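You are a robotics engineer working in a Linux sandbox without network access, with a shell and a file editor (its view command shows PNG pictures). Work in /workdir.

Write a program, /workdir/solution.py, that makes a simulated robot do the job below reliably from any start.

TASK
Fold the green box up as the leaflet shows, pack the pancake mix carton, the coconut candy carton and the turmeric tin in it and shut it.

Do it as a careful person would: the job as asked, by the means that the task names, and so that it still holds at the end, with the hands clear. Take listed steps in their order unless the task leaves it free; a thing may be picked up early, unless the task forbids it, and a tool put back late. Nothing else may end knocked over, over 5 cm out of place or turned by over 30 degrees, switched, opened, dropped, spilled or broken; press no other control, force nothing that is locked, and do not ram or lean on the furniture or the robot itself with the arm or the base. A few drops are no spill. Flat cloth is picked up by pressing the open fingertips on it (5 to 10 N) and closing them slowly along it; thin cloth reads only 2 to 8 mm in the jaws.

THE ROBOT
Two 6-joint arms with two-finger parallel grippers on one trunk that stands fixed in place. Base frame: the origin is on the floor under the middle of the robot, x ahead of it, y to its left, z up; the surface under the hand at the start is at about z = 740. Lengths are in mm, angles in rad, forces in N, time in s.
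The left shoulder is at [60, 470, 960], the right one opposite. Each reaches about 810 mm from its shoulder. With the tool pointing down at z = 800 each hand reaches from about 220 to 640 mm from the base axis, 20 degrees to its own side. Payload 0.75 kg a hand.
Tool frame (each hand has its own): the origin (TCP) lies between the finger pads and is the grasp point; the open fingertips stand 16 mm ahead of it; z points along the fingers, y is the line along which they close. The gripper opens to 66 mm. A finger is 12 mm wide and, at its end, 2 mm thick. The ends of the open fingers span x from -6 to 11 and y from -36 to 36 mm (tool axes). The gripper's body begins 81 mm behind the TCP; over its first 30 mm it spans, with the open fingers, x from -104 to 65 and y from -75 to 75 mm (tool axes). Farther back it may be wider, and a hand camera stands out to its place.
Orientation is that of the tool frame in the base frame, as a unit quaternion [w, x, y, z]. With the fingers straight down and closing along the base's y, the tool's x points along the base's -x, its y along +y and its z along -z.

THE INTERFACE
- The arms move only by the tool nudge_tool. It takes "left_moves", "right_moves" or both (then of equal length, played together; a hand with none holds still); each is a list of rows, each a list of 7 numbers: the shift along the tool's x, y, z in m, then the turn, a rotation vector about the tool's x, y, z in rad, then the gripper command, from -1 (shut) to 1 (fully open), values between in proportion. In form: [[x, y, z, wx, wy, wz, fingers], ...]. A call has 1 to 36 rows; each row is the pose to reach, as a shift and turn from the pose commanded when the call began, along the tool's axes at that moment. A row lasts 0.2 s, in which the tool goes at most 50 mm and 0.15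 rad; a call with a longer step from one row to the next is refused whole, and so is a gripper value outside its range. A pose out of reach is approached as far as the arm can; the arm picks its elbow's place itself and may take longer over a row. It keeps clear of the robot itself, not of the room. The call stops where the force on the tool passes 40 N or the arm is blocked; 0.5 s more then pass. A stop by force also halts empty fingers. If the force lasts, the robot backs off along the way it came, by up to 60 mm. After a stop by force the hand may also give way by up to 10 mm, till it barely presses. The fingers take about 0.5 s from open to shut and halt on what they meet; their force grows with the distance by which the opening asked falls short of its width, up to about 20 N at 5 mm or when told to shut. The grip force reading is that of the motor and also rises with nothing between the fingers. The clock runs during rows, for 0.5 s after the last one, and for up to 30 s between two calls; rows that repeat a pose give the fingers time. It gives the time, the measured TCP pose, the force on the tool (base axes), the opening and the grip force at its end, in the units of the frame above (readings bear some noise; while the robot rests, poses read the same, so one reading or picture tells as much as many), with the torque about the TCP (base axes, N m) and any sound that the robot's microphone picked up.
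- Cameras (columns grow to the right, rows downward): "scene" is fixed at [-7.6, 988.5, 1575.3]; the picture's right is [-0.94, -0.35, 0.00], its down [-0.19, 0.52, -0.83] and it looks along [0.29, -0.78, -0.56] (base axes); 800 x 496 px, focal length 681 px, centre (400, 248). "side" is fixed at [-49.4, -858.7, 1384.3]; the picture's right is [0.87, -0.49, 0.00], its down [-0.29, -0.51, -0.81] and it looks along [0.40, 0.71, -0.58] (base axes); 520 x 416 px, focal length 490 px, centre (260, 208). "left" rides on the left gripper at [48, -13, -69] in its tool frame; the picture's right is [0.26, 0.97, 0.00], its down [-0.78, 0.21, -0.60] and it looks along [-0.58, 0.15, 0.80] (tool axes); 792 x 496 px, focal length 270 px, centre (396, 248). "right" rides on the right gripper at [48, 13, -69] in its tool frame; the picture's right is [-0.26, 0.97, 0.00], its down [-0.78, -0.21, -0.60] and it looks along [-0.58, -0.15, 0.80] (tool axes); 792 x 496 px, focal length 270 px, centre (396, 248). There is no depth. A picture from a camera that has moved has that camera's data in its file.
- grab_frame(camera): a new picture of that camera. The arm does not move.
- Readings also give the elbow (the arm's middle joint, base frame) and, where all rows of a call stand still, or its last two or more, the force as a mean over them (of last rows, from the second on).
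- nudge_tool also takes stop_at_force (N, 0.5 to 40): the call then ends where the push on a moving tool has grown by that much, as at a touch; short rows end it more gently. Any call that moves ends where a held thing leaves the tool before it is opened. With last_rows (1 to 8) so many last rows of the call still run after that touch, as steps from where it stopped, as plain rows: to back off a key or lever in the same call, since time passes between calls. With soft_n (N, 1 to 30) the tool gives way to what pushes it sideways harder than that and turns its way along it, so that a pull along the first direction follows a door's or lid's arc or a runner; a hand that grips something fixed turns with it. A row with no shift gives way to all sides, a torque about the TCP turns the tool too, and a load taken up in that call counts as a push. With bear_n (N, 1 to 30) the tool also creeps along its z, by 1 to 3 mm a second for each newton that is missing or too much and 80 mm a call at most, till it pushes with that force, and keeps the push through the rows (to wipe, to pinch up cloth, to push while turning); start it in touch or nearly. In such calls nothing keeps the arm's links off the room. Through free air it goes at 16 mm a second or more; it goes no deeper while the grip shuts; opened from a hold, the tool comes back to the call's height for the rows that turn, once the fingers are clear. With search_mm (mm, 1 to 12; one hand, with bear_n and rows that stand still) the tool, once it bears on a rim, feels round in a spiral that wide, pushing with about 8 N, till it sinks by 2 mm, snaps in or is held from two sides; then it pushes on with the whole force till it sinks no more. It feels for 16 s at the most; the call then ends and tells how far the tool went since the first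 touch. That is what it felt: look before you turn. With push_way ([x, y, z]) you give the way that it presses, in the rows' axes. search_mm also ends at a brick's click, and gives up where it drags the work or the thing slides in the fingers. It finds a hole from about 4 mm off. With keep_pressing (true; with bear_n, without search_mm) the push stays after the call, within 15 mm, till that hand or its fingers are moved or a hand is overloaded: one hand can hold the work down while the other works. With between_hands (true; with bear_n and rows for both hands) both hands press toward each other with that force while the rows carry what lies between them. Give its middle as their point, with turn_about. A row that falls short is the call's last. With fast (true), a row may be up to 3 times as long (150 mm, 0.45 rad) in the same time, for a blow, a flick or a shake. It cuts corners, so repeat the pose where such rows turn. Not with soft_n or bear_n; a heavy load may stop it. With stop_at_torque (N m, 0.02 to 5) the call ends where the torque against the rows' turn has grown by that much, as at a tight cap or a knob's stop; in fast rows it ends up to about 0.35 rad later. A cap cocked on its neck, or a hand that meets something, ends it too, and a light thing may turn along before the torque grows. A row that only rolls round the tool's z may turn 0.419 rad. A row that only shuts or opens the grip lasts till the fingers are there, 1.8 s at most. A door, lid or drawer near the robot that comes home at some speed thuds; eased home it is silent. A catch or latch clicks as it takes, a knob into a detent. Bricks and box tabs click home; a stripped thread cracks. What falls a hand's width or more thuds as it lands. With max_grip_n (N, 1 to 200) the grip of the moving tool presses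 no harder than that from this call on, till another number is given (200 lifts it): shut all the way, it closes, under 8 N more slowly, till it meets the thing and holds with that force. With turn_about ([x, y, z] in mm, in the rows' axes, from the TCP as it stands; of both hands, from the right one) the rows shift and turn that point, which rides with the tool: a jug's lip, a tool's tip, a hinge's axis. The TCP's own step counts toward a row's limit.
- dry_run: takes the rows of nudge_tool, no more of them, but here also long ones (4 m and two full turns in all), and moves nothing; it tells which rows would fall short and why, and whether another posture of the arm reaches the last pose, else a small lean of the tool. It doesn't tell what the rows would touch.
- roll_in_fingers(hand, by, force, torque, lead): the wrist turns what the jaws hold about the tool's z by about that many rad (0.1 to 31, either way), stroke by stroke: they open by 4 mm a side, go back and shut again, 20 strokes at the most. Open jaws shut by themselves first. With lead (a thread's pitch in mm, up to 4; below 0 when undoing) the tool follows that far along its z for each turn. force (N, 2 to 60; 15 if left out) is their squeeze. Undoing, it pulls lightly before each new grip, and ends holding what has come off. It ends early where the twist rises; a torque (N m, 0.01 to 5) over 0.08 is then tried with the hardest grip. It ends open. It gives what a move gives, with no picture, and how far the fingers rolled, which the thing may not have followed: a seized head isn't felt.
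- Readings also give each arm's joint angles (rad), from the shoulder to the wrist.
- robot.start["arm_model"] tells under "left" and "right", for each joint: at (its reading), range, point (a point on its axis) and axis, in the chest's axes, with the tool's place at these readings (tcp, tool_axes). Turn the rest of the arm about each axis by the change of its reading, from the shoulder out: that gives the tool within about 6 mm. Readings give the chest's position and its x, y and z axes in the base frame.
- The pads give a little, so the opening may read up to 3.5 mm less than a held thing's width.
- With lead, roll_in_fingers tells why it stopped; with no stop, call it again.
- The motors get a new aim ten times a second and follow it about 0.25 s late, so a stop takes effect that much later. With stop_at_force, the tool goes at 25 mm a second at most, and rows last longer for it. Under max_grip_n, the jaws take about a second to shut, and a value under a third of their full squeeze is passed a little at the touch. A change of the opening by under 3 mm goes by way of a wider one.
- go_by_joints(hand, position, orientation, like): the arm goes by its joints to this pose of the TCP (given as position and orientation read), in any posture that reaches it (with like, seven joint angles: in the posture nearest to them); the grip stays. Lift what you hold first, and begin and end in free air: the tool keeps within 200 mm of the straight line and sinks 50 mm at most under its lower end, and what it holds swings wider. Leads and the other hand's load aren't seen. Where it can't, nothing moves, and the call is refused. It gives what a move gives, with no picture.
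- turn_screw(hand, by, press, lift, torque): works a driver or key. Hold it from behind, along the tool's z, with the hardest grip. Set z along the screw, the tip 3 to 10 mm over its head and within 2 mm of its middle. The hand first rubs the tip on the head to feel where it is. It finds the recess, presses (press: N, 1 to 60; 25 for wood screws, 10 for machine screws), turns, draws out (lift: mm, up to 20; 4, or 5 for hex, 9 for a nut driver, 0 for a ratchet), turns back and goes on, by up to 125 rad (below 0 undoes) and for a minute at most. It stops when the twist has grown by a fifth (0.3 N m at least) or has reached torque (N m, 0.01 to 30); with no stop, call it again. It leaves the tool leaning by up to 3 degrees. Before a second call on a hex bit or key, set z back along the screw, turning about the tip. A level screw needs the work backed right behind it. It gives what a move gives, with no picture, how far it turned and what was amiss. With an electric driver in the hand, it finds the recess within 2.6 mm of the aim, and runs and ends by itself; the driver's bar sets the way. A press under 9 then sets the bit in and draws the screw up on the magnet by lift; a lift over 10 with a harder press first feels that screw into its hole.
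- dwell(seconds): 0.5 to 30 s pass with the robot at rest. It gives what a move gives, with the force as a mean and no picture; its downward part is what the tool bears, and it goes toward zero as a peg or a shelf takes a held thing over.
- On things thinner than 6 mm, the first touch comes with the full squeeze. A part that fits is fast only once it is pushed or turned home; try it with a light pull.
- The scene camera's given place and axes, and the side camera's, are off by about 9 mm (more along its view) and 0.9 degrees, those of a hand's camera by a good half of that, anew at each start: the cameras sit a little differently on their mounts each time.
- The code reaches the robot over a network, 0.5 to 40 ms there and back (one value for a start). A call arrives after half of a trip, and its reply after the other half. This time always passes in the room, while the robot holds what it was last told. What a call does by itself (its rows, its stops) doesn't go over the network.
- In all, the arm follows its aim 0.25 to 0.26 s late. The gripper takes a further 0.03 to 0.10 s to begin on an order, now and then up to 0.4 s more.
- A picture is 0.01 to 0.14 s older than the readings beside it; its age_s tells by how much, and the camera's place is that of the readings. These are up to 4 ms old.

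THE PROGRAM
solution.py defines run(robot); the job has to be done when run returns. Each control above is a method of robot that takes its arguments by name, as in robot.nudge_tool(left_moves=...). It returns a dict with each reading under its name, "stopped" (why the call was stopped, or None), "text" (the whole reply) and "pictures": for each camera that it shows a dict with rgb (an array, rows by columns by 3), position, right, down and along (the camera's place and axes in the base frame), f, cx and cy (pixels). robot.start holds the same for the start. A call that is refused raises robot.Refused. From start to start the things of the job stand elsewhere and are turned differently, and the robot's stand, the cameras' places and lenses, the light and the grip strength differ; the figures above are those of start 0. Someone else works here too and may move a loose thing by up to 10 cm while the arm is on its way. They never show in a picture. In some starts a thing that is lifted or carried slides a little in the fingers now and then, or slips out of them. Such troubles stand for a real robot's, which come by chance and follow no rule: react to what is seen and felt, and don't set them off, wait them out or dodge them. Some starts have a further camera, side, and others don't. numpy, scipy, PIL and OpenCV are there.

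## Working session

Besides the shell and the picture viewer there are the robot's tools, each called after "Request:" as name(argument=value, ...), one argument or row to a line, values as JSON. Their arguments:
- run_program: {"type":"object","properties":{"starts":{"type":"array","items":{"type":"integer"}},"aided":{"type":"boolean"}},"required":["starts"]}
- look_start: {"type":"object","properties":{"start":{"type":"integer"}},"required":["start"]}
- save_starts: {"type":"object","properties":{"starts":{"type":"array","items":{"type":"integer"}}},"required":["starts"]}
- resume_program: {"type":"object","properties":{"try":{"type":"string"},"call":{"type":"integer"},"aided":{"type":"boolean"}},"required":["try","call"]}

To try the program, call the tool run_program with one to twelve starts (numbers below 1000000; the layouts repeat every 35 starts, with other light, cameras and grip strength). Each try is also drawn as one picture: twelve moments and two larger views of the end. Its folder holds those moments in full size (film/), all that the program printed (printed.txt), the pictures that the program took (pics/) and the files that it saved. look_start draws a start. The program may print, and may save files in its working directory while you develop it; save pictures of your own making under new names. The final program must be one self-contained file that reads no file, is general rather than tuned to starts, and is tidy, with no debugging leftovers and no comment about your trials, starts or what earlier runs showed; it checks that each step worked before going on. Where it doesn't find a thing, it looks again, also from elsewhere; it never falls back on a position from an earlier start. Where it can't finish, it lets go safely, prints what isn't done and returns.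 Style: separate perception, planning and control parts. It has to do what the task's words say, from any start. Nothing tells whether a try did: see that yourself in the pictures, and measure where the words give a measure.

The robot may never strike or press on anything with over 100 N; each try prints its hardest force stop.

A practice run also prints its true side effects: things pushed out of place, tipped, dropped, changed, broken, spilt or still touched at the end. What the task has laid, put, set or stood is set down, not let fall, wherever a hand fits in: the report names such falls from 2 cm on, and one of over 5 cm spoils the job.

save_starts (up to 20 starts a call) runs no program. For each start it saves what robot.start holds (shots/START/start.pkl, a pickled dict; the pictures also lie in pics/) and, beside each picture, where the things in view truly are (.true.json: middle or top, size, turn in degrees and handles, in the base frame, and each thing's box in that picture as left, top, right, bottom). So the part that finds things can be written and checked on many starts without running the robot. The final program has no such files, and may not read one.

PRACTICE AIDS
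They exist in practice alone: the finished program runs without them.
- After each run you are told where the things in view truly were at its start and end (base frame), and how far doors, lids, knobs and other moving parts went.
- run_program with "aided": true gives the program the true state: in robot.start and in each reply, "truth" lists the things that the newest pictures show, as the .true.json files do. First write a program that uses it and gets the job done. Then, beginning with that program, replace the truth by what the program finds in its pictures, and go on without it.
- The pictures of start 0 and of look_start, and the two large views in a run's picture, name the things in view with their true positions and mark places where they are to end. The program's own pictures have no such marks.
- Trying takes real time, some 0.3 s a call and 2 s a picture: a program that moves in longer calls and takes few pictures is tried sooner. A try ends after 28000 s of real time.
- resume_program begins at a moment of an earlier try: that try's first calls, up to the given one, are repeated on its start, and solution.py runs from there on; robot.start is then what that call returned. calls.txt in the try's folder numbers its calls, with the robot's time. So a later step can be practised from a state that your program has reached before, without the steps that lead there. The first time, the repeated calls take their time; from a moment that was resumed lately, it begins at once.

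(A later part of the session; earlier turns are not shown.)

```bash
cd /workdir; cat src/e_job.py
```

```text
# =====================================================================================
# CONTROL: the job
# =====================================================================================

class Job:
    def __init__(self, robot):
        self.hands = Hands(robot)
        self.arms = {h: self.hands[h].arm for h in HANDS}
        self.cameras = [name for name in robot.start["pictures"] if name not in HANDS]
        self.box = self.leaflet = self.table = self.table_edge = None
        self.places, self.packed, self.pins = {}, [], {}

    def obstacles(self, without=None, leaflet=True):
        """Balls on the leaflet and on the goods that lie about."""
        goods = [good_balls(n, T) for n, T in self.places.items() if n != without and n not in self.packed]
        return np.vstack([np.zeros((0, 4)), *goods] + ([leaflet_balls(self.leaflet)] if leaflet and self.leaflet is not None else []))

    def look_from(self, left, right):
        poses = {"left": looking_pose(1, *left), "right": looking_pose(-1, *right)}
        self.hands.move({h: [T, T] for h, T in poses.items()}, step=45)
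        return [self.hands.look(h) for h in HANDS]

    def survey(self):
        """Find everything, and calibrate both arms on the blank's outline."""
        hands = self.hands
        calibrations = [hands[h].calibration for h in HANDS]
        first = [hands.look(h) for h in HANDS]
        high = first + [view for look in HIGH_LOOKS for view in self.look_from(look, look)]
        fixed = [hands.look(camera) for camera in self.cameras]
        place = find_blank(high + fixed)
        if place is None:
            raise Failed("the green box was not found")
        low = [view for looks in zip(INNER_LOOKS, OUTER_LOOKS) for view in self.look_from(*looks)]
        hands.move({"left": [looking_pose(1, *OUTER_LOOKS[-1])]}, step=45)
        low += [view for looks in list(zip(OUTER_LOOKS, INNER_LOOKS))[::-1] for view in self.look_from(*looks)]
        box, _, _ = fit_box(high, Box(place), shift=25, reaches=(40, 30, 20, 12, 8, 5), calibrations=calibrations)
        self.box, agreeing, _ = fit_box(high + low, box, shift=25, reaches=(30, 20, 12, 8, 5, 3, 3), calibrations=calibrations)
        fit_box(fixed, self.box, shift=0.01, reaches=(20, 12, 8, 5, 3))
        self.mounts = {camera: view.slack for camera, view in zip(self.cameras, fixed)}
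        views = high + low + fixed
        self.leaflet, self.table_edge = find_leaflet(high + fixed), find_table_edge(high + fixed)
        self.table = np.maximum.reduce([overview(views, "table"), *(overview(views, good.kind) for good in GOODS.values())])
        self.places = {name: find_good(views, name)[1] for name in GOODS}
        print("survey", agreeing, np.round(self.box.place[:2, 3]), "edge", self.table_edge, "leaflet", np.round(self.leaflet[:2, 3]))  # DEBUG
        for hand in HANDS[::-1]:
            self.park(hand)

    def workplace(self, x, y, yaw, margin):
        """A place for the box near the wanted one, well on the table and clear of the leaflet."""
        place = on_table(max(x, self.table_edge + 60), y, rad(yaw))
        return place if self.leaflet is None else clear_of_leaflet(self.box, place, self.leaflet, margin)

    def make_room(self, target):
        for name in sorted(GOODS, key=lambda name: -abs(self.places[name][1, 3])):
            if in_the_way(name, self.places[name], self.box, target):
                self.carry(name, free_spot(name, self.places[name], self.box, target, self.table, self.obstacles(name)))

    def angle(self, name):
        """How far a crease is folded, in degrees. The two creases of the wall's top count as one."""
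        return np.degrees(self.box.angles[name] + (self.box.angles["inner"] if name == "top" else 0))

    def go(self, name, way):
        self.hands.go(name, way, np.vstack([self.obstacles(), standing_balls(self.box)]))

    def park(self, name):
        point = np.array([330.0, 380.0 * self.arms[name].side, 900.0])
        self.go(name, Way(pose(point, leaning(self.arms[name], point, 0)), OPEN))

    def press(self, ways, force, above=35):
        """Bring hands down on way points till each bears with about this force."""
        for h, way in ways.items():
            self.go(h, way.shifted(above * Z))
            self.pins[h] = (way, force, 0.6 * force)
        self.hands.move({h: [w.shifted(8 * Z)] for h, w in ways.items()}, step=9, free=False)
        self.hands.move({h: [w.shifted(0 * Z, -Z * share * force) for share in (0, 0.3, 0.6)] for h, w in ways.items()}, step=6, free=False)
        self.keep_pressing()
        return {h: self.pins[h][2] for h in ways}

    def keep_pressing(self):
        """Put right the force of the hands that hold something down."""
        for _ in range(4):
            ways = {}
            for h, (way, force, push) in self.pins.items():
                missing = force - self.hands[h].force[2]
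                if abs(missing) > 3.5:
                    push = max(push + np.clip(0.8 * missing, -8, 8), 0.4 * force)
                    self.pins[h], ways[h] = (way, force, push), [way.shifted(0 * Z, -Z * push)]
            if not ways:
                break
            self.hands.move(ways, free=False)

    def let_up(self, *names, height=45):
        goals = {h: self.hands[h].goal for h in names}
        self.pins = {h: pin for h, pin in self.pins.items() if h not in names}
        self.hands.move({h: [T, pose(10 * Z) @ T, pose(height * Z) @ T] for h, T in goals.items()}, step=10, free=False)

    def drag(self, place):
        """Slide the blank to a place with a hand at each end of its floor."""
        plans = plan_drag(self.arms, self.box, place, self.table_edge, self.obstacles())
        spots, plans = {h: (0, plans[h][0], CARD) for h in HANDS}, {h: plans[h][1] for h in HANDS}
        push = self.press(plans, 14)
        hands = self.hands
        first = {h: hands[h].pose[:3, 3] for h in HANDS}
        shifts = {h: [apply(blend(self.box.place, place, share), spot) - apply(self.box.place, spot)
                      for share in np.linspace(0.125, 1, 8)] for h, spot in spots.items()}
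        hands.move({h: [plans[h].shifted(s, -Z * push[h]) for s in shifts[h]] for h in HANDS}, step=8, free=False)
        lead = dict.fromkeys(HANDS, 0 * Z)
        for _ in range(3):
            short = {h: (shifts[h][-1] - hands[h].pose[:3, 3] + first[h]) * (1, 1, 0) for h in HANDS}

            if max(map(np.linalg.norm, short.values())) < 3:
                break
            lead = {h: lead[h] + short[h] for h in HANDS}
            hands.move({h: [plans[h].shifted(shifts[h][-1] + lead[h], -Z * push[h])] for h in HANDS}, step=5, free=False)
        for hand in (hands[h] for h in HANDS):
            hand.aim = hand.q
        self.let_up(*HANDS)
        self.locate()

    def touch_down(self, name, way):
        """Lower a hand toward a way point in small steps, till it rests lightly on what lies about there."""
        hands, hand = self.hands, self.hands[name]
        hands.move({name: [way.shifted(10 * Z), way.shifted(5 * Z)]}, step=4, free=False)
        free, lowest, unmoved = hand.force[2], hand.pose[2, 3], 0
        for height in np.arange(3.8, -18, -1.2):
            hands.move({name: [way.shifted(height * Z)]}, free=False)
            unmoved = (unmoved + 1) * (hand.pose[2, 3] > lowest - 0.4)
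            lowest = hand.pose[2, 3]
            eased = 1.5 * unmoved * (lowest < way.T[2, 3] + 2.5)

            if unmoved and hand.force[2] > free + 7 - eased:
                break

    def raise_end(self, stance):
        """Lift the lid's end of the blank by friction on its edge, so that it comes to rest a little off the table."""
        hands, hand = self.hands, self.hands["right"]
        hands.move({"right": [stance.way(stance.OUTER, stance.length + 14, 9, SCOOP)]}, max_grip_n=200)
        hands.settle("right")
        self.touch_down("right", stance.way(stance.OUTER, stance.length + 14, -CARD / 2, SCOOP))
        hands.set_grip("right", [0.0] * 6, 4)
        self.report("edge w%.0f" % hand.width, "right", stance)  # DEBUG
        first = stance.place(hand.pose, stance.OUTER, hand.width)[1]
        hand.restart_from(holding_way(stance, 0, first - 7, -9))
        ways = [holding_way(stance, 0, first - low, -7) for low in (5, 3, 3)]
        radius, width = stance.length + 13 - (OPEN - hand.width) / 2, hand.width
        ways += [edge_way(stance, a, radius, first, width) for a in (0.2, 0.6, 1.2, 2, 3.5, 5.5, 8, 11, 14, 17, 20, 23, 23, 23)]
        hands.move({"right": ways}, step=13, free=False, slew=0.008, max_grip_n=5)
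        self.report("raised w%.0f" % hand.width, "right", stance)  # DEBUG
        hands.move({"right": [edge_way(stance, a, radius, first, width) for a in (23, 23, 18, 13, 9)]}, step=13, free=False, max_grip_n=5)
        self.report("lowered w%.0f" % hand.width, "right", stance)  # DEBUG
        hands.set_grip("right", [OPEN] * 2, 200)

    def bend_lid(self, stance, angle):
        """Get a fingertip under the lid's end and fold it up well beyond where it is to rest."""
        hands = self.hands
        out, up = stance.edge(angle)
        low = max(up - 16, 2.5)
        hands.move({"right": [stance.way(stance.OUTER, out + 14, low + rise, RAMP) for rise in (20, 0)]}, step=12, free=False)
        hands.settle("right")
        hands.move({"right": [stance.way(stance.OUTER, out - 22, low, RAMP)]}, step=6, free=False)
        self.report("under", "right", stance)  # DEBUG
        hands.move({"right": bending_ways(stance, np.linspace(angle + 4, LID_SET, 12))}, step=20, free=False)
        hands.dwell(4)
        self.report("up", "right", stance)  # DEBUG
        ways = bending_ways(stance, np.linspace(LID_SET, 0.4 * LID_SET, 6))
        hands.move({"right": ways + [ways[-1].shifted(stance.frame[:3, :3] @ (45, 0, 20))]}, step=20, free=False)

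    def crease_lid(self):
        """Fold the lid up some way, so that it stays off the table."""
        stance, swept = plan_precrease(self.arms, self.box, "lid", self.obstacles())
        lid = card_balls(self.box.folded({"lid": rad(LID_SET)}), family("lid"))
        pin = plan_pin(self.arms["left"], self.box, [(0, 128), (0, 136)], [(swept, 16, 0), (lid, 8, 0), (standing_balls(self.box), 4, 0), (self.obstacles(), 15, 0)])
        self.park("left")
        self.go("right", stance.way(stance.OUTER, stance.length + 14, 30, SCOOP))
        self.press({"left": pin}, 20)
        for _ in range(5):
            self.locate()
            if self.angle("lid") > 2.5:
                break
            self.raise_end(stance.on(self.box))
        state(self)  # DEBUG
        self.bend_lid(stance.on(self.box), self.angle("lid"))
        self.let_up("left")
        self.locate()

    def catch_edge(self, worker, stance, force):
        """Set the outer fingertip on the table beside a flat edge and shut it softly against that. Gives its height."""
        hands, hand = self.hands, self.hands[worker]
        hands.move({worker: [stance.way(stance.OUTER, stance.length + 9, 9, SCOOP)]}, max_grip_n=200)
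        hands.settle(worker)
        way = stance.way(stance.OUTER, stance.length + 5, -CARD / 2, SCOOP)
        self.touch_down(worker, way)
        give = stance.across(hand.give(way.at, stance.frame[:3, 0] * (force + 4)))
        sink, T = max((5 + give[0]) * np.sin(rad(-SCOOP)) + give[1], 0) + 1, hand.goal
        ways = [Way(pose(-Z * sink * share) @ T, width) for share, width in ((0.3, OPEN), (0.55, 56), (0.8, 46), (1, 34), (1, 0), (1, 0), (1, 0))]
        hands.move({worker: ways}, step=50, free=False, max_grip_n=force)
        self.tipnote("caught", worker, stance)  # DEBUG
        return stance.place(hand.pose, stance.OUTER, hand.width)[1] - np.sin(rad(-SCOOP)) * (OPEN - hand.width) / 2

    def lever_side(self, worker, stance):
        """Crease a flat side by one of its ears, which is far easier to lift, so that it stays off the table."""
        hands, hand = self.hands, self.hands[worker]
        low = self.catch_edge(worker, stance, 6)
        hand.restart_from(levering_ways(stance, low - 7, [(0, 0)])[0])
        ways = [levering_ways(stance, low - slack, [(0, 0)])[0] for slack in (5, 3.5, 2, 1)]
        ways += levering_ways(stance, low, LEVER_STEPS if self.angle(stance.ear) > 8 else LEVER_STEPS[:7])
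        hands.move({worker: ways}, step=20, free=False, slew=0.010, max_grip_n=6)
        self.tipnote("levered", worker, stance)  # DEBUG
        hands.set_grip(worker, [OPEN], 200)
        hands.move({worker: [stance.way(stance.OUTER, out, 66, SCOOP) for out in (40, stance.length + 9)]}, step=12, free=False)

    def lift_panel(self, worker, stance):
        """Get a fingertip well under a raised edge and carry it on till it stands steeply."""
        hands, hand, angle = self.hands, self.hands[worker], self.angle(stance.name)
        out, up = stance.edge(angle)
        low = max(up - 11, 1.5)
        hands.move({worker: [stance.way(stance.OUTER, out + beside, height, SCOOP) for beside, height in ((12, 62), (10, low + 8), (5, low))]},
                   step=12, free=False, max_grip_n=200)
        hands.set_grip(worker, [0.0] * 5, 6)
        self.tipnote("deep", worker, stance)  # DEBUG
        ways = [holding_way(stance, a, stance.edge(a)[1] + max(low - up, -9), 4) for a in np.linspace(angle, 66, 10)]
        hands.move({worker: ways}, step=20, free=False, slew=0.010, max_grip_n=7)
        self.tipnote("raised", worker, stance)  # DEBUG

    def press_onto(self, worker, stance):
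        """Let the blank rise off the table, get a fingertip under a panel's edge, and press the blank down again.

        The edge stays up on the finger, which then carries it on till it stands steeply.
        """
        hands, holder = self.hands, other(worker)
        pin, _, push = self.pins[holder]
        hands.move({worker: [stance.way(stance.OUTER, stance.length + 7, up, SCOOP) for up in (14, 2)]}, step=8, max_grip_n=200)
        hands.settle(worker)
        hands.move({holder: [pin.shifted(up * Z) for up in (0, 8, 26, 14)]}, step=10, free=False)
        self.tipnote("risen", worker, stance)  # DEBUG
        start = stance.way(stance.OUTER, stance.length + 2, 2, SCOOP).T
        ways = {worker: [Way(start, width) for width in (62, 56, 52, 47, 42, 34, 20, 0)],
                holder: [pin.shifted(up * Z, -Z * push * share) for up, share in
                         ((13, 0), (11, 0), (8, 0.1), (5, 0.25), (2, 0.45), (0, 0.7), (0, 1), (0, 1))]}
        hands.move(ways, step=50, free=False, max_grip_n=7)
        self.tipnote("pressed", worker, stance)  # DEBUG
        ways = [holding_way(stance, a, stance.edge(a)[1] - 9, 4) for a in (14, 18, 24, 31, 39, 47, 55, 62, 66)]
        hands.move({worker: ways}, step=20, free=False, slew=0.010, max_grip_n=7)
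        self.tipnote("raised", worker, stance)  # DEBUG

    def tipnote(self, tag, worker, stance):  # DEBUG
        b = true_box(self.hands); stance = stance.on(b)  # DEBUG
        print(" ", tag, np.round(b.place[:2, 3]), round(np.degrees(yaw_of(b.place))), short(b, 0.01), "tip", np.round(stance.place(self.hands[worker].pose, 1, self.hands[worker].width), 1), "w%.0f" % self.hands[worker].width, np.round(stance.across(self.hands[worker].force)), np.round(self.hands[other(worker)].force))  # DEBUG
< truncated lines 251-270 >
....name} could not be lifted")

    def push_over(self, worker, stance, final, hold):
        """Fold a raised panel over to some degrees, and hold it there."""
        hands, hand, finger = self.hands, self.hands[worker], stance.OUTER
        radius = stance.length - 10

        def tip():
            return stance.place(hand.pose, finger, hand.width)

        hand.grip = hand.width
        over = min(final, 132)
        if "side" in stance.name:
            hands.move({worker: sweeping_ways(stance, np.linspace(0, 90, 7))}, step=20, free=False, max_grip_n=200)
            hands.dwell(1)
            self.tipnote("swept", worker, stance)  # DEBUG
            hands.move({worker: sweeping_ways(stance, np.linspace(75, 0, 6))}, step=20, free=False)
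            self.tipnote("back", worker, stance)  # DEBUG
        ways = over_ways(stance, np.linspace(88, over, 6))
        hands.move({worker: ways}, step=6, free=False, max_grip_n=200)
        self.report("over", worker, stance)  # DEBUG
        aim, goal = polar(radius, over, CARD / 2), polar(radius, final, CARD / 2)
        aim += (aim - tip()).clip(-5, 5) * (1, 0)
        for _ in range(8 * (final > over)):
            miss = tip()[1] - goal[1]
            if miss < 1:
                break
            aim += np.clip(min(0.7 * miss + 1.5, (30 - np.linalg.norm(hand.force)) / 2), 0, 10) * np.array([-0.45, -1])
            hands.move({worker: [stance.way(finger, *aim, SCOOP / 2, AJAR, (-3, -5))] * 6}, step=3, free=False)
            self.report("down", worker, stance)  # DEBUG
        hands.dwell(hold)
        self.report("held", worker, stance)  # DEBUG
        ways = [stance.way(finger, *polar(radius - 3, a, 6), SCOOP / 2, AJAR) for a in np.linspace(final - 15, 0.6 * final, 3)]
        out = polar(stance.length, 0.6 * final - 8)[0] + 10
        ways += [stance.way(finger, out, up, SCOOP / 2, AJAR) for up in (radius, stance.length + 25)]
        hands.move({worker: ways}, step=12, free=False)
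        self.report("done", worker, stance)  # DEBUG

    def fold_over(self, name, final, hold):
        """Crease a panel so far over that it springs back to about upright."""
        worker, stance, pin = plan_fold(self.arms, self.box, name, final, self.obstacles())
        print("==", name, worker, stance.along, stance.lean, stance.flip, "pin", np.round(apply(inverse(stance.frame) @ pin.T, pin.at)), np.round(pin.T[:3, 2], 2))  # DEBUG
        self.park(other(worker))
        self.go(worker, stance.way(stance.OUTER, stance.length + 8, stance.length + 10, SCOOP))
        self.press({other(worker): pin}, 22)
        self.push_over(worker, self.get_behind(worker, stance), final, hold)
        self.let_up(other(worker))
        self.locate()

    def note(self, tag):  # DEBUG
        r = self.hands.robot.grab_frame(camera="scene"); b = {t["name"]: t for t in r["truth"]}["green box"]  # DEBUG
        print(tag, b["centre"], b["yaw"], b.get("tilt"), angles(r))  # DEBUG

    def turn_ear(self, worker, name, hold, final):
        """Pinch an ear and turn it about its crease to some degrees."""
        hands, angle = self.hands, self.angle(name)
        start = ear_ways(self.box, name, *hold, [angle], 30.0)[0]
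        self.go(worker, start.shifted(50 * Z))
        hands.move({worker: [start]}, step=12)
        hands.settle(worker)
        first = max(angle, EAR_GRIPPED)
        hands.move({worker: ear_ways(self.box, name, *hold, np.linspace(angle, first + 0.1, 4), 18.0)}, step=10, free=False)
        hands.set_grip(worker, [0.0] * 5, 10)
        there = ear_ways(self.box, name, *hold, np.linspace(first, final, 20))
        hands.move({worker: there}, step=25, free=False)
        hands.dwell(2.5)
        print(name, hold, "pushed", np.degrees(true_box(hands).angles[name]).round(), np.degrees(true_box(hands).angles[PANELS[name].parent]).round(), hands[worker].force, hands[worker].width, apart(hands[worker].pose, there[-1].T))  # DEBUG
        back = ear_ways(self.box, name, *hold, [-90, *np.linspace(final, 90, 7)])[2:]
        free = Way(back[-1].T, 24.0)
        hands.move({worker: back + [free, free, free, free.shifted(50 * Z)]}, step=25, free=False, max_grip_n=200)

    def fold_ears(self, end, final):
        worker, holds, pin = plan_ears(self.arms, self.box, end, self.obstacles())
        self.park(worker)
        self.press({other(worker): pin}, 15)
        for name, hold in holds.items():
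            self.locate()
            self.turn_ear(worker, name, hold, final)
        self.let_up(other(worker))
        self.locate()

    def curl_inner_wall(self, stance):
        """Crease the inner wall till its edge stands well off the table."""
        inner = Stance(self.box, "top", 0, stance.lean, stance.flip)
        self.go("left", inner.way(inner.OUTER, inner.length + 8, inner.length + 10, SCOOP))
        inner = self.get_behind("left", inner)
        self.hands["left"].grip = self.hands["left"].width
        ways = [inner.way(inner.OUTER, out, 45, SCOOP, 40.0, (-4, 0)) for out in (16, 6, 35, 64)]
        self.hands.move({"left": ways[:2]}, step=6, free=False, max_grip_n=200)
        self.report("curled", "left", inner)  # DEBUG
        self.hands.move({"left": [way.shifted(0 * Z) for way in ways[2:]] + [ways[-1].shifted(25 * Z)]}, step=10, free=False)

    def fold_front(self):
        hands = self.hands
        stance, pin = plan_front(self.arms, self.box, self.obstacles())
        print("== front", stance.lean, stance.flip, "pin", np.round(apply(inverse(self.box.place) @ pin.T, pin.at)), np.round(pin.T[:3, 2], 2))  # DEBUG
        self.park("left")
        self.press({"right": pin}, 22)
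        self.curl_inner_wall(stance)
        self.locate()
        state(self)  # DEBUG
        stance = stance.on(self.box)
        ways = rolling_ways(stance, self.angle("front"), self.angle("top"))
        self.go("left", ways[0].shifted(30 * Z + 15 * stance.frame[:3, 0]))
        hands.move({"left": ways[:1]}, step=10)
        for way in ways[1:]:
            hands.move({"left": [way]}, step=6, free=False)
            b = true_box(hands, True); print("inner", np.round(stance.on(b).place(hands["left"].pose, -1, hands["left"].width)), "w%.0f" % hands["left"].width, "F", np.round(stance.across(hands["left"].force)), [round(np.degrees(b.angles[n])) for n in ("front", "top", "inner", "near side", "far side", "near front ear", "far front ear")], np.round(b.place[:2, 3]))  # DEBUG
        self.snap_tabs(stance)
        self.let_up("left")
        self.seat_tabs()
        self.let_up("right")
        self.locate()

    def snap_tabs(self, stance):
        """Pinch the double wall low down and ease it upward, till the tabs ride over the floor into their slots."""
        hands = self.hands

        def pinch(up, width):
            return Way(stance.way(stance.MIDDLE, -7 - width / 14, up, 0, 0).T, width)

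        for _ in range(2):
            hands.move({"left": [pinch(25, 26), pinch(8, 28)] + [pinch(8, 0)] * 5}, step=3, free=False)
            for up in (13, 17):
                hands.move({"left": [pinch(up, 0)] * 3}, step=3, free=False)
                print("snap", hands["left"].width)  # DEBUG
                if hands["left"].width < 11:
                    hands.set_grip("left", [14, 20, 30], 200)
                    return
        raise Failed("the tabs did not go into their slots")

    def seat_tabs(self):
        self.press({"left": wall_hold(self.box, 0, 0.0, True)}, 27)
        self.hands.dwell(2)
        print("seated", np.degrees([true_box(self.hands).angles[n] for n in ("front", "top", "inner")]).round())  # DEBUG
        self.let_up("left")

    def spot_good(self, worker, name):
        """Find a good anew with one hand's camera."""
        view = self.hands.look(worker)
        _, guess = find_good([view], name, self.places[name])
        place, sharpness = fit_good([view], name, guess)
        print("  spot", name[:7], np.round(place[:2, 3] - self.places[name][:2, 3]), round(sharpness, 2))  # DEBUG
        self.keep("spot", [view], (name, self.places[name]))  # DEBUG
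        if abs(wrap(yaw_of(place) - yaw_of(self.places[name]))) > np.pi / 2:
            place = place @ pose(rotation=turn(Z * np.pi))
        if GOODS[name].round:
            place[:3, :3] = self.places[name][:3, :3]
        self.places[name] = place
        return place

    def pick_up(self, name, berth):
        """Take a good off what it lies on. Gives the hand, its hold on the good, and how the good is to lie."""
        hands = self.hands
        worker, hold, berth = plan_carry(self.arms, name, self.places[name], berth, self.obstacles(name), standing_balls(self.box))
        self.park(other(worker))
        self.go(worker, Way(pose(65 * Z) @ self.places[name] @ hold, OPEN))
        place = self.spot_good(worker, name)
        hands.move({worker: [pose(up * Z) @ place @ hold for up in (50, 28)]})
        hands.settle(worker)
        hands.move({worker: [place @ hold]}, step=8)
        hands.set_grip(worker, [0.0] * 4, 200)
        print(name[:7], worker, "width", hands[worker].width, hands.reply[worker + "_gripper_force"], np.round(berth[:2, 3]))  # DEBUG
        hands.move({worker: [pose(up * Z) @ place @ hold for up in (14, 14, 14)]}, step=4, free=False)
        print("  lifted", hands[worker].width, hands[worker].force)  # DEBUG
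        return worker, hold, berth

    def carry(self, name, berth):
        """Pick a good up and set it down on a berth. One that slips out is looked for and taken again."""
        hands, width = self.hands, GOODS[name].size[1]
        for _ in range(5):
            worker, hold, end = self.pick_up(name, berth)
            height = TABLE_Z + carrying_height(self.places[name], end, np.vstack([self.obstacles(name, False), standing_balls(self.box)]))
            ways = [pose((*T[:2, 3], height), T[:3, :3]) @ hold for T in (self.places[name], end)]
            for path, step in ((ways[:1], 15), (ways, 20), ([pose(12 * Z) @ end @ hold], 10)):
                if abs(hands[worker].width - width + 1) < 5:
                    hands.move({worker: path}, step=step, free=False)
                    hands.settle(worker)
                    print("  carried", hands[worker].width, hands[worker].force)  # DEBUG
            if abs(hands[worker].width - width + 1) < 5:
                hands.move({worker: [pose(-1 * Z) @ end @ hold]}, step=4, free=False)
                hands.set_grip(worker, [width + 7] * 3, 200)
                self.let_up(worker)
                self.places[name] = end
                return
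            hands.set_grip(worker, [OPEN] * 2, 200)
            self.let_up(worker)
        raise Failed(f"the {name} could not be carried")

    def pack(self, name):
        self.carry(name, self.box.place @ GOODS[name].berth)
        self.packed.append(name)
        self.locate()

    def tow(self, place):
        """Pull the box to a place by its front wall."""
        hands = self.hands
        self.go("left", wall_hold(self.box, -25, 34.0))
        hands.move({"left": [wall_hold(self.box, 20, 34.0)]}, step=12)
        hands.set_grip("left", [0.0] * 3, 200)
        there = Box(place, self.box.angles)
        hands.move({"left": [wall_hold(there, 19, 0.0)]}, step=12, free=False)
        hands.set_grip("left", [34.0] * 2, 200)
        self.let_up("left")
        self.locate()

    def lid_note(self, tag):  # DEBUG
        b = true_box(self.hands, True); S = Stance(b, "back", 0, 0, 1)  # DEBUG
        tips = {h: [np.round(apply(inverse(S.frame) @ self.hands[h].pose, (4, s * self.hands[h].width / 2, 16))[[0, 2]]).tolist() for s in (1, -1)] for h in HANDS}  # DEBUG
        print(tag, [round(np.degrees(b.angles[n])) for n in ("back", "lid", "flap", "near wing", "far wing")], np.round(b.place[:2, 3]), round(np.degrees(yaw_of(b.place))), tips, [np.round(S.across(self.hands[h].force)).tolist() for h in HANDS])  # DEBUG

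    def lift_lid(self, stance):
        """Raise the back wall by the flap, till it stays well up."""
        hands, flap = self.hands, self.angle("flap")
        start = lifting_ways(stance, flap, [0], 34.0)[0]
        self.go("right", start.shifted(-45 * start.T[:3, 2]))
        hands.move({"right": [start]}, step=12)
        hands.set_grip("right", [0.0] * 3, 200)
        self.lid_note("pinched w%.1f" % hands["right"].width)  # DEBUG
        hands.move({"right": lifting_ways(stance, flap, np.linspace(0, LID_LIFTED, 12))}, step=18, free=False)
        hands.dwell(3)
        self.lid_note("lifted w%.1f" % hands["right"].width)  # DEBUG
        back = lifting_ways(stance, flap, np.linspace(LID_LIFTED, 40, 5))
        free = Way(back[-1].T, 40.0)
        hands.move({"right": back + [free, free, free.shifted(-50 * free.T[:3, 2])]}, step=18, free=False)
        self.locate()

    def shut(self):
        hands = self.hands
        lifting, pushing, pin = plan_lid(self.arms, self.box, self.obstacles())
        print("== lid", lifting.lean, lifting.flip, pushing.lean, pushing.flip, np.round(apply(inverse(self.box.place) @ pin.T, pin.at)), np.round(pin.T[:3, 2], 2))  # DEBUG
        self.park("right")
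        self.press({"left": pin}, 14)
        self.lift_lid(lifting)
        self.lid_note("rest")  # DEBUG
        ways = pushing_ways(pushing.on(self.box), np.linspace(self.angle("back") + self.angle("lid") - 10, 125, 14))
        self.go("right", ways[0].shifted(-30 * ways[0].T[:3, 2]))
        for part in (ways[:5], ways[5:10], ways[10:]):
            hands.move({"right": part}, step=15, free=False)
            self.lid_note("pushed")  # DEBUG
        self.box = self.box.folded({"back": rad(90), "lid": rad(37)})
        hands.move({"left": [pose(-up * pin.T[:3, 2] + 0.4 * up * Z) @ pin.T for up in (0, 15, 70)]}, step=12, free=False)
        self.locate()
        pushing = pushing.on(self.box)
        hands.move({"right": pushing_ways(pushing, np.linspace(125, LID_HELD, 5))}, step=10, free=False)
        self.lid_note("lower")  # DEBUG
        hands.move({"right": bracing_ways(pushing)}, step=8, free=False)
        self.lid_note("braced")  # DEBUG
        self.locate()
        stance = plan_tuck(self.arms, self.box, np.vstack([self.obstacles(), hands.balls("right")]))
        ways = tucking_ways(stance)
        self.go("left", ways[0].shifted(-25 * ways[0].T[:3, 2]))
        for way in ways:
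            hands.move({"left": [way]}, step=5, free=False)
            self.lid_note("tuck")  # DEBUG
        hands.move({"left": [stance.way(stance.OUTER, *lid_point(a, 165), 15, OPEN, (0, -push))
                             for a, push in ((171, 0), (175, 3), (180, 8), (180, 12))]}, step=5, free=False)
        self.lid_note("shut")  # DEBUG
        hands.dwell(3)
        self.let_up(*HANDS)
        self.lid_note("end")  # DEBUG
```

Request:
resume_program(
  try="049_start12",
  call=476,
  aided=true,
)

```text
start 12: the program crashed; ended at 806 s after 0 calls; force stops 0; side effects: kit candy was dropped, not set down; coconut candy carton was let fall 6 cm into its place; picture: runs/065_start12/film.png
truly, at the start (base frame, mm): green box middle [459.0, 78.0, 741.0], turned -175.0 degrees; pancake mix carton middle [408.0, -432.0, 752.0], turned -172.0 degrees; green box inside top [459.0, 76.0, 743.0], turned -175.0 degrees; coconut candy carton middle [631.0, 349.0, 750.0], turned -27.0 degrees; turmeric tin middle [300.0, 374.0, 751.0], turned -114.0 degrees; green box right back ear middle [353.0, -55.0, 741.0], turned to 0.0 degrees (shut 90.0, open 0.0); green box right lid wing middle [374.0, -176.0, 741.0], turned to 0.0 degrees (shut 90.0, open 0.0); green box back wall middle [470.0, -45.0, 741.0], turned to -0.0 degrees (shut 90.0, open 0.0); green box right front ear middle [330.0, 189.0, 741.0], turned to -0.0 degrees (shut 90.0, open 0.0); green box right side middle [341.0, 67.0, 741.0], turned to 0.0 degrees (shut 90.0, open 0.0); green box lid middle [481.0, -162.0, 741.0], turned to 0.0 degrees (shut 90.0, open 0.0); green box inner wall middle [441.0, 260.0, 741.0], turned to -0.0 degrees (shut 90.0, open 0.0); green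 box wall top middle [444.0, 230.0, 741.0], turned to -0.0 degrees (shut 90.0, open 0.0); green box front wall middle [447.0, 201.0, 741.0], turned to -0.0 degrees (shut 90.0, open 0.0); green box lid flap middle [492.0, -275.0, 741.0], turned to 0.0 degrees (shut 90.0, open 0.0); green box left back ear middle [588.0, -33.0, 741.0], turned to 0.0 degrees (shut 90.0, open 0.0)
truly, at the end (base frame, mm): green box middle [389.0, -1.0, 741.0], turned -177.0 degrees; pancake mix carton middle [354.0, -4.0, 755.0], turned 94.0 degrees; green box inside top [389.0, -3.0, 743.0], turned -177.0 degrees; coconut candy carton middle [620.0, 335.0, 750.0], turned -22.0 degrees; turmeric tin middle [300.0, 374.0, 751.0], turned -114.0 degrees; green box lid flap middle [409.0, -355.0, 742.0], turned to 0.0 degrees (shut 90.0, open 0.0); green box right lid wing middle [295.0, -252.0, 742.0], turned to 0.1 degrees (shut 90.0, open 0.0); green box lid middle [403.0, -242.0, 742.0], turned to -0.0 degrees (shut 90.0, open 0.0); green box left lid wing middle [511.0, -239.0, 742.0], turned to 0.1 degrees (shut 90.0, open 0.0); green box back wall middle [396.0, -124.0, 742.0], turned to 0.0 degrees (shut 90.0, open 0.0); green box right back ear middle [332.0, -98.0, 768.0], turned to 89.6 degrees (shut 90.0, open 0.0); green box wall top middle [383.0, 93.0, 794.0], turned to 94.8 degrees (shut 90.0, open 0.0); green box left back ear middle [456.0, -90.0, 768.0], turned to 89.6 degrees (shut 90.0, open 0.0); green box front wall middle [383.0, 96.0, 768.0], turned to 89.5 degrees (shut 90.0, open 0.0); green box left front ear middle [445.0, 96.0, 768.0], turned to 89.6 degrees (shut 90.0, open 0.0); green box inner wall middle [384.0, 89.0, 768.0], turned to 84.4 degrees (shut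 90.0, open 0.0)
truly, parts that move: green box right back ear turns from 90 (shut) to 0 (open) degrees: 0 at the start, -72.5 to 158 on the way, 89.6 at the end; green box right lid wing turns from 90 (shut) to 0 (open) degrees: 0 at the start, 0 to 0.2 on the way, 0.1 at the end; green box back wall turns from 90 (shut) to 0 (open) degrees: -0 at the start, -0.1 to 0.2 on the way, 0 at the end; green box right front ear turns from 90 (shut) to 0 (open) degrees: -0 at the start, -75.1 to 152.6 on the way, 89.6 at the end; green box right side turns from 90 (shut) to 0 (open) degrees: 0 at the start, 0 to 159.9 on the way, 90.3 at the end; green box lid turns from 90 (shut) to 0 (open) degrees: 0 at the start, -0.2 to 0.1 on the way, -0 at the end; green box inner wall turns from 90 (shut) to 0 (open) degrees: -0 at the start, -0 to 109.3 on the way, 84.4 at the end; green box wall top turns from 90 (shut) to 0 (open) degrees: -0 at the start, -0 to 97.6 on the way, 94.8 at the end
RESYNC!! /workdir/tmp/st/805.90_406.8_-379.3.pkl
```

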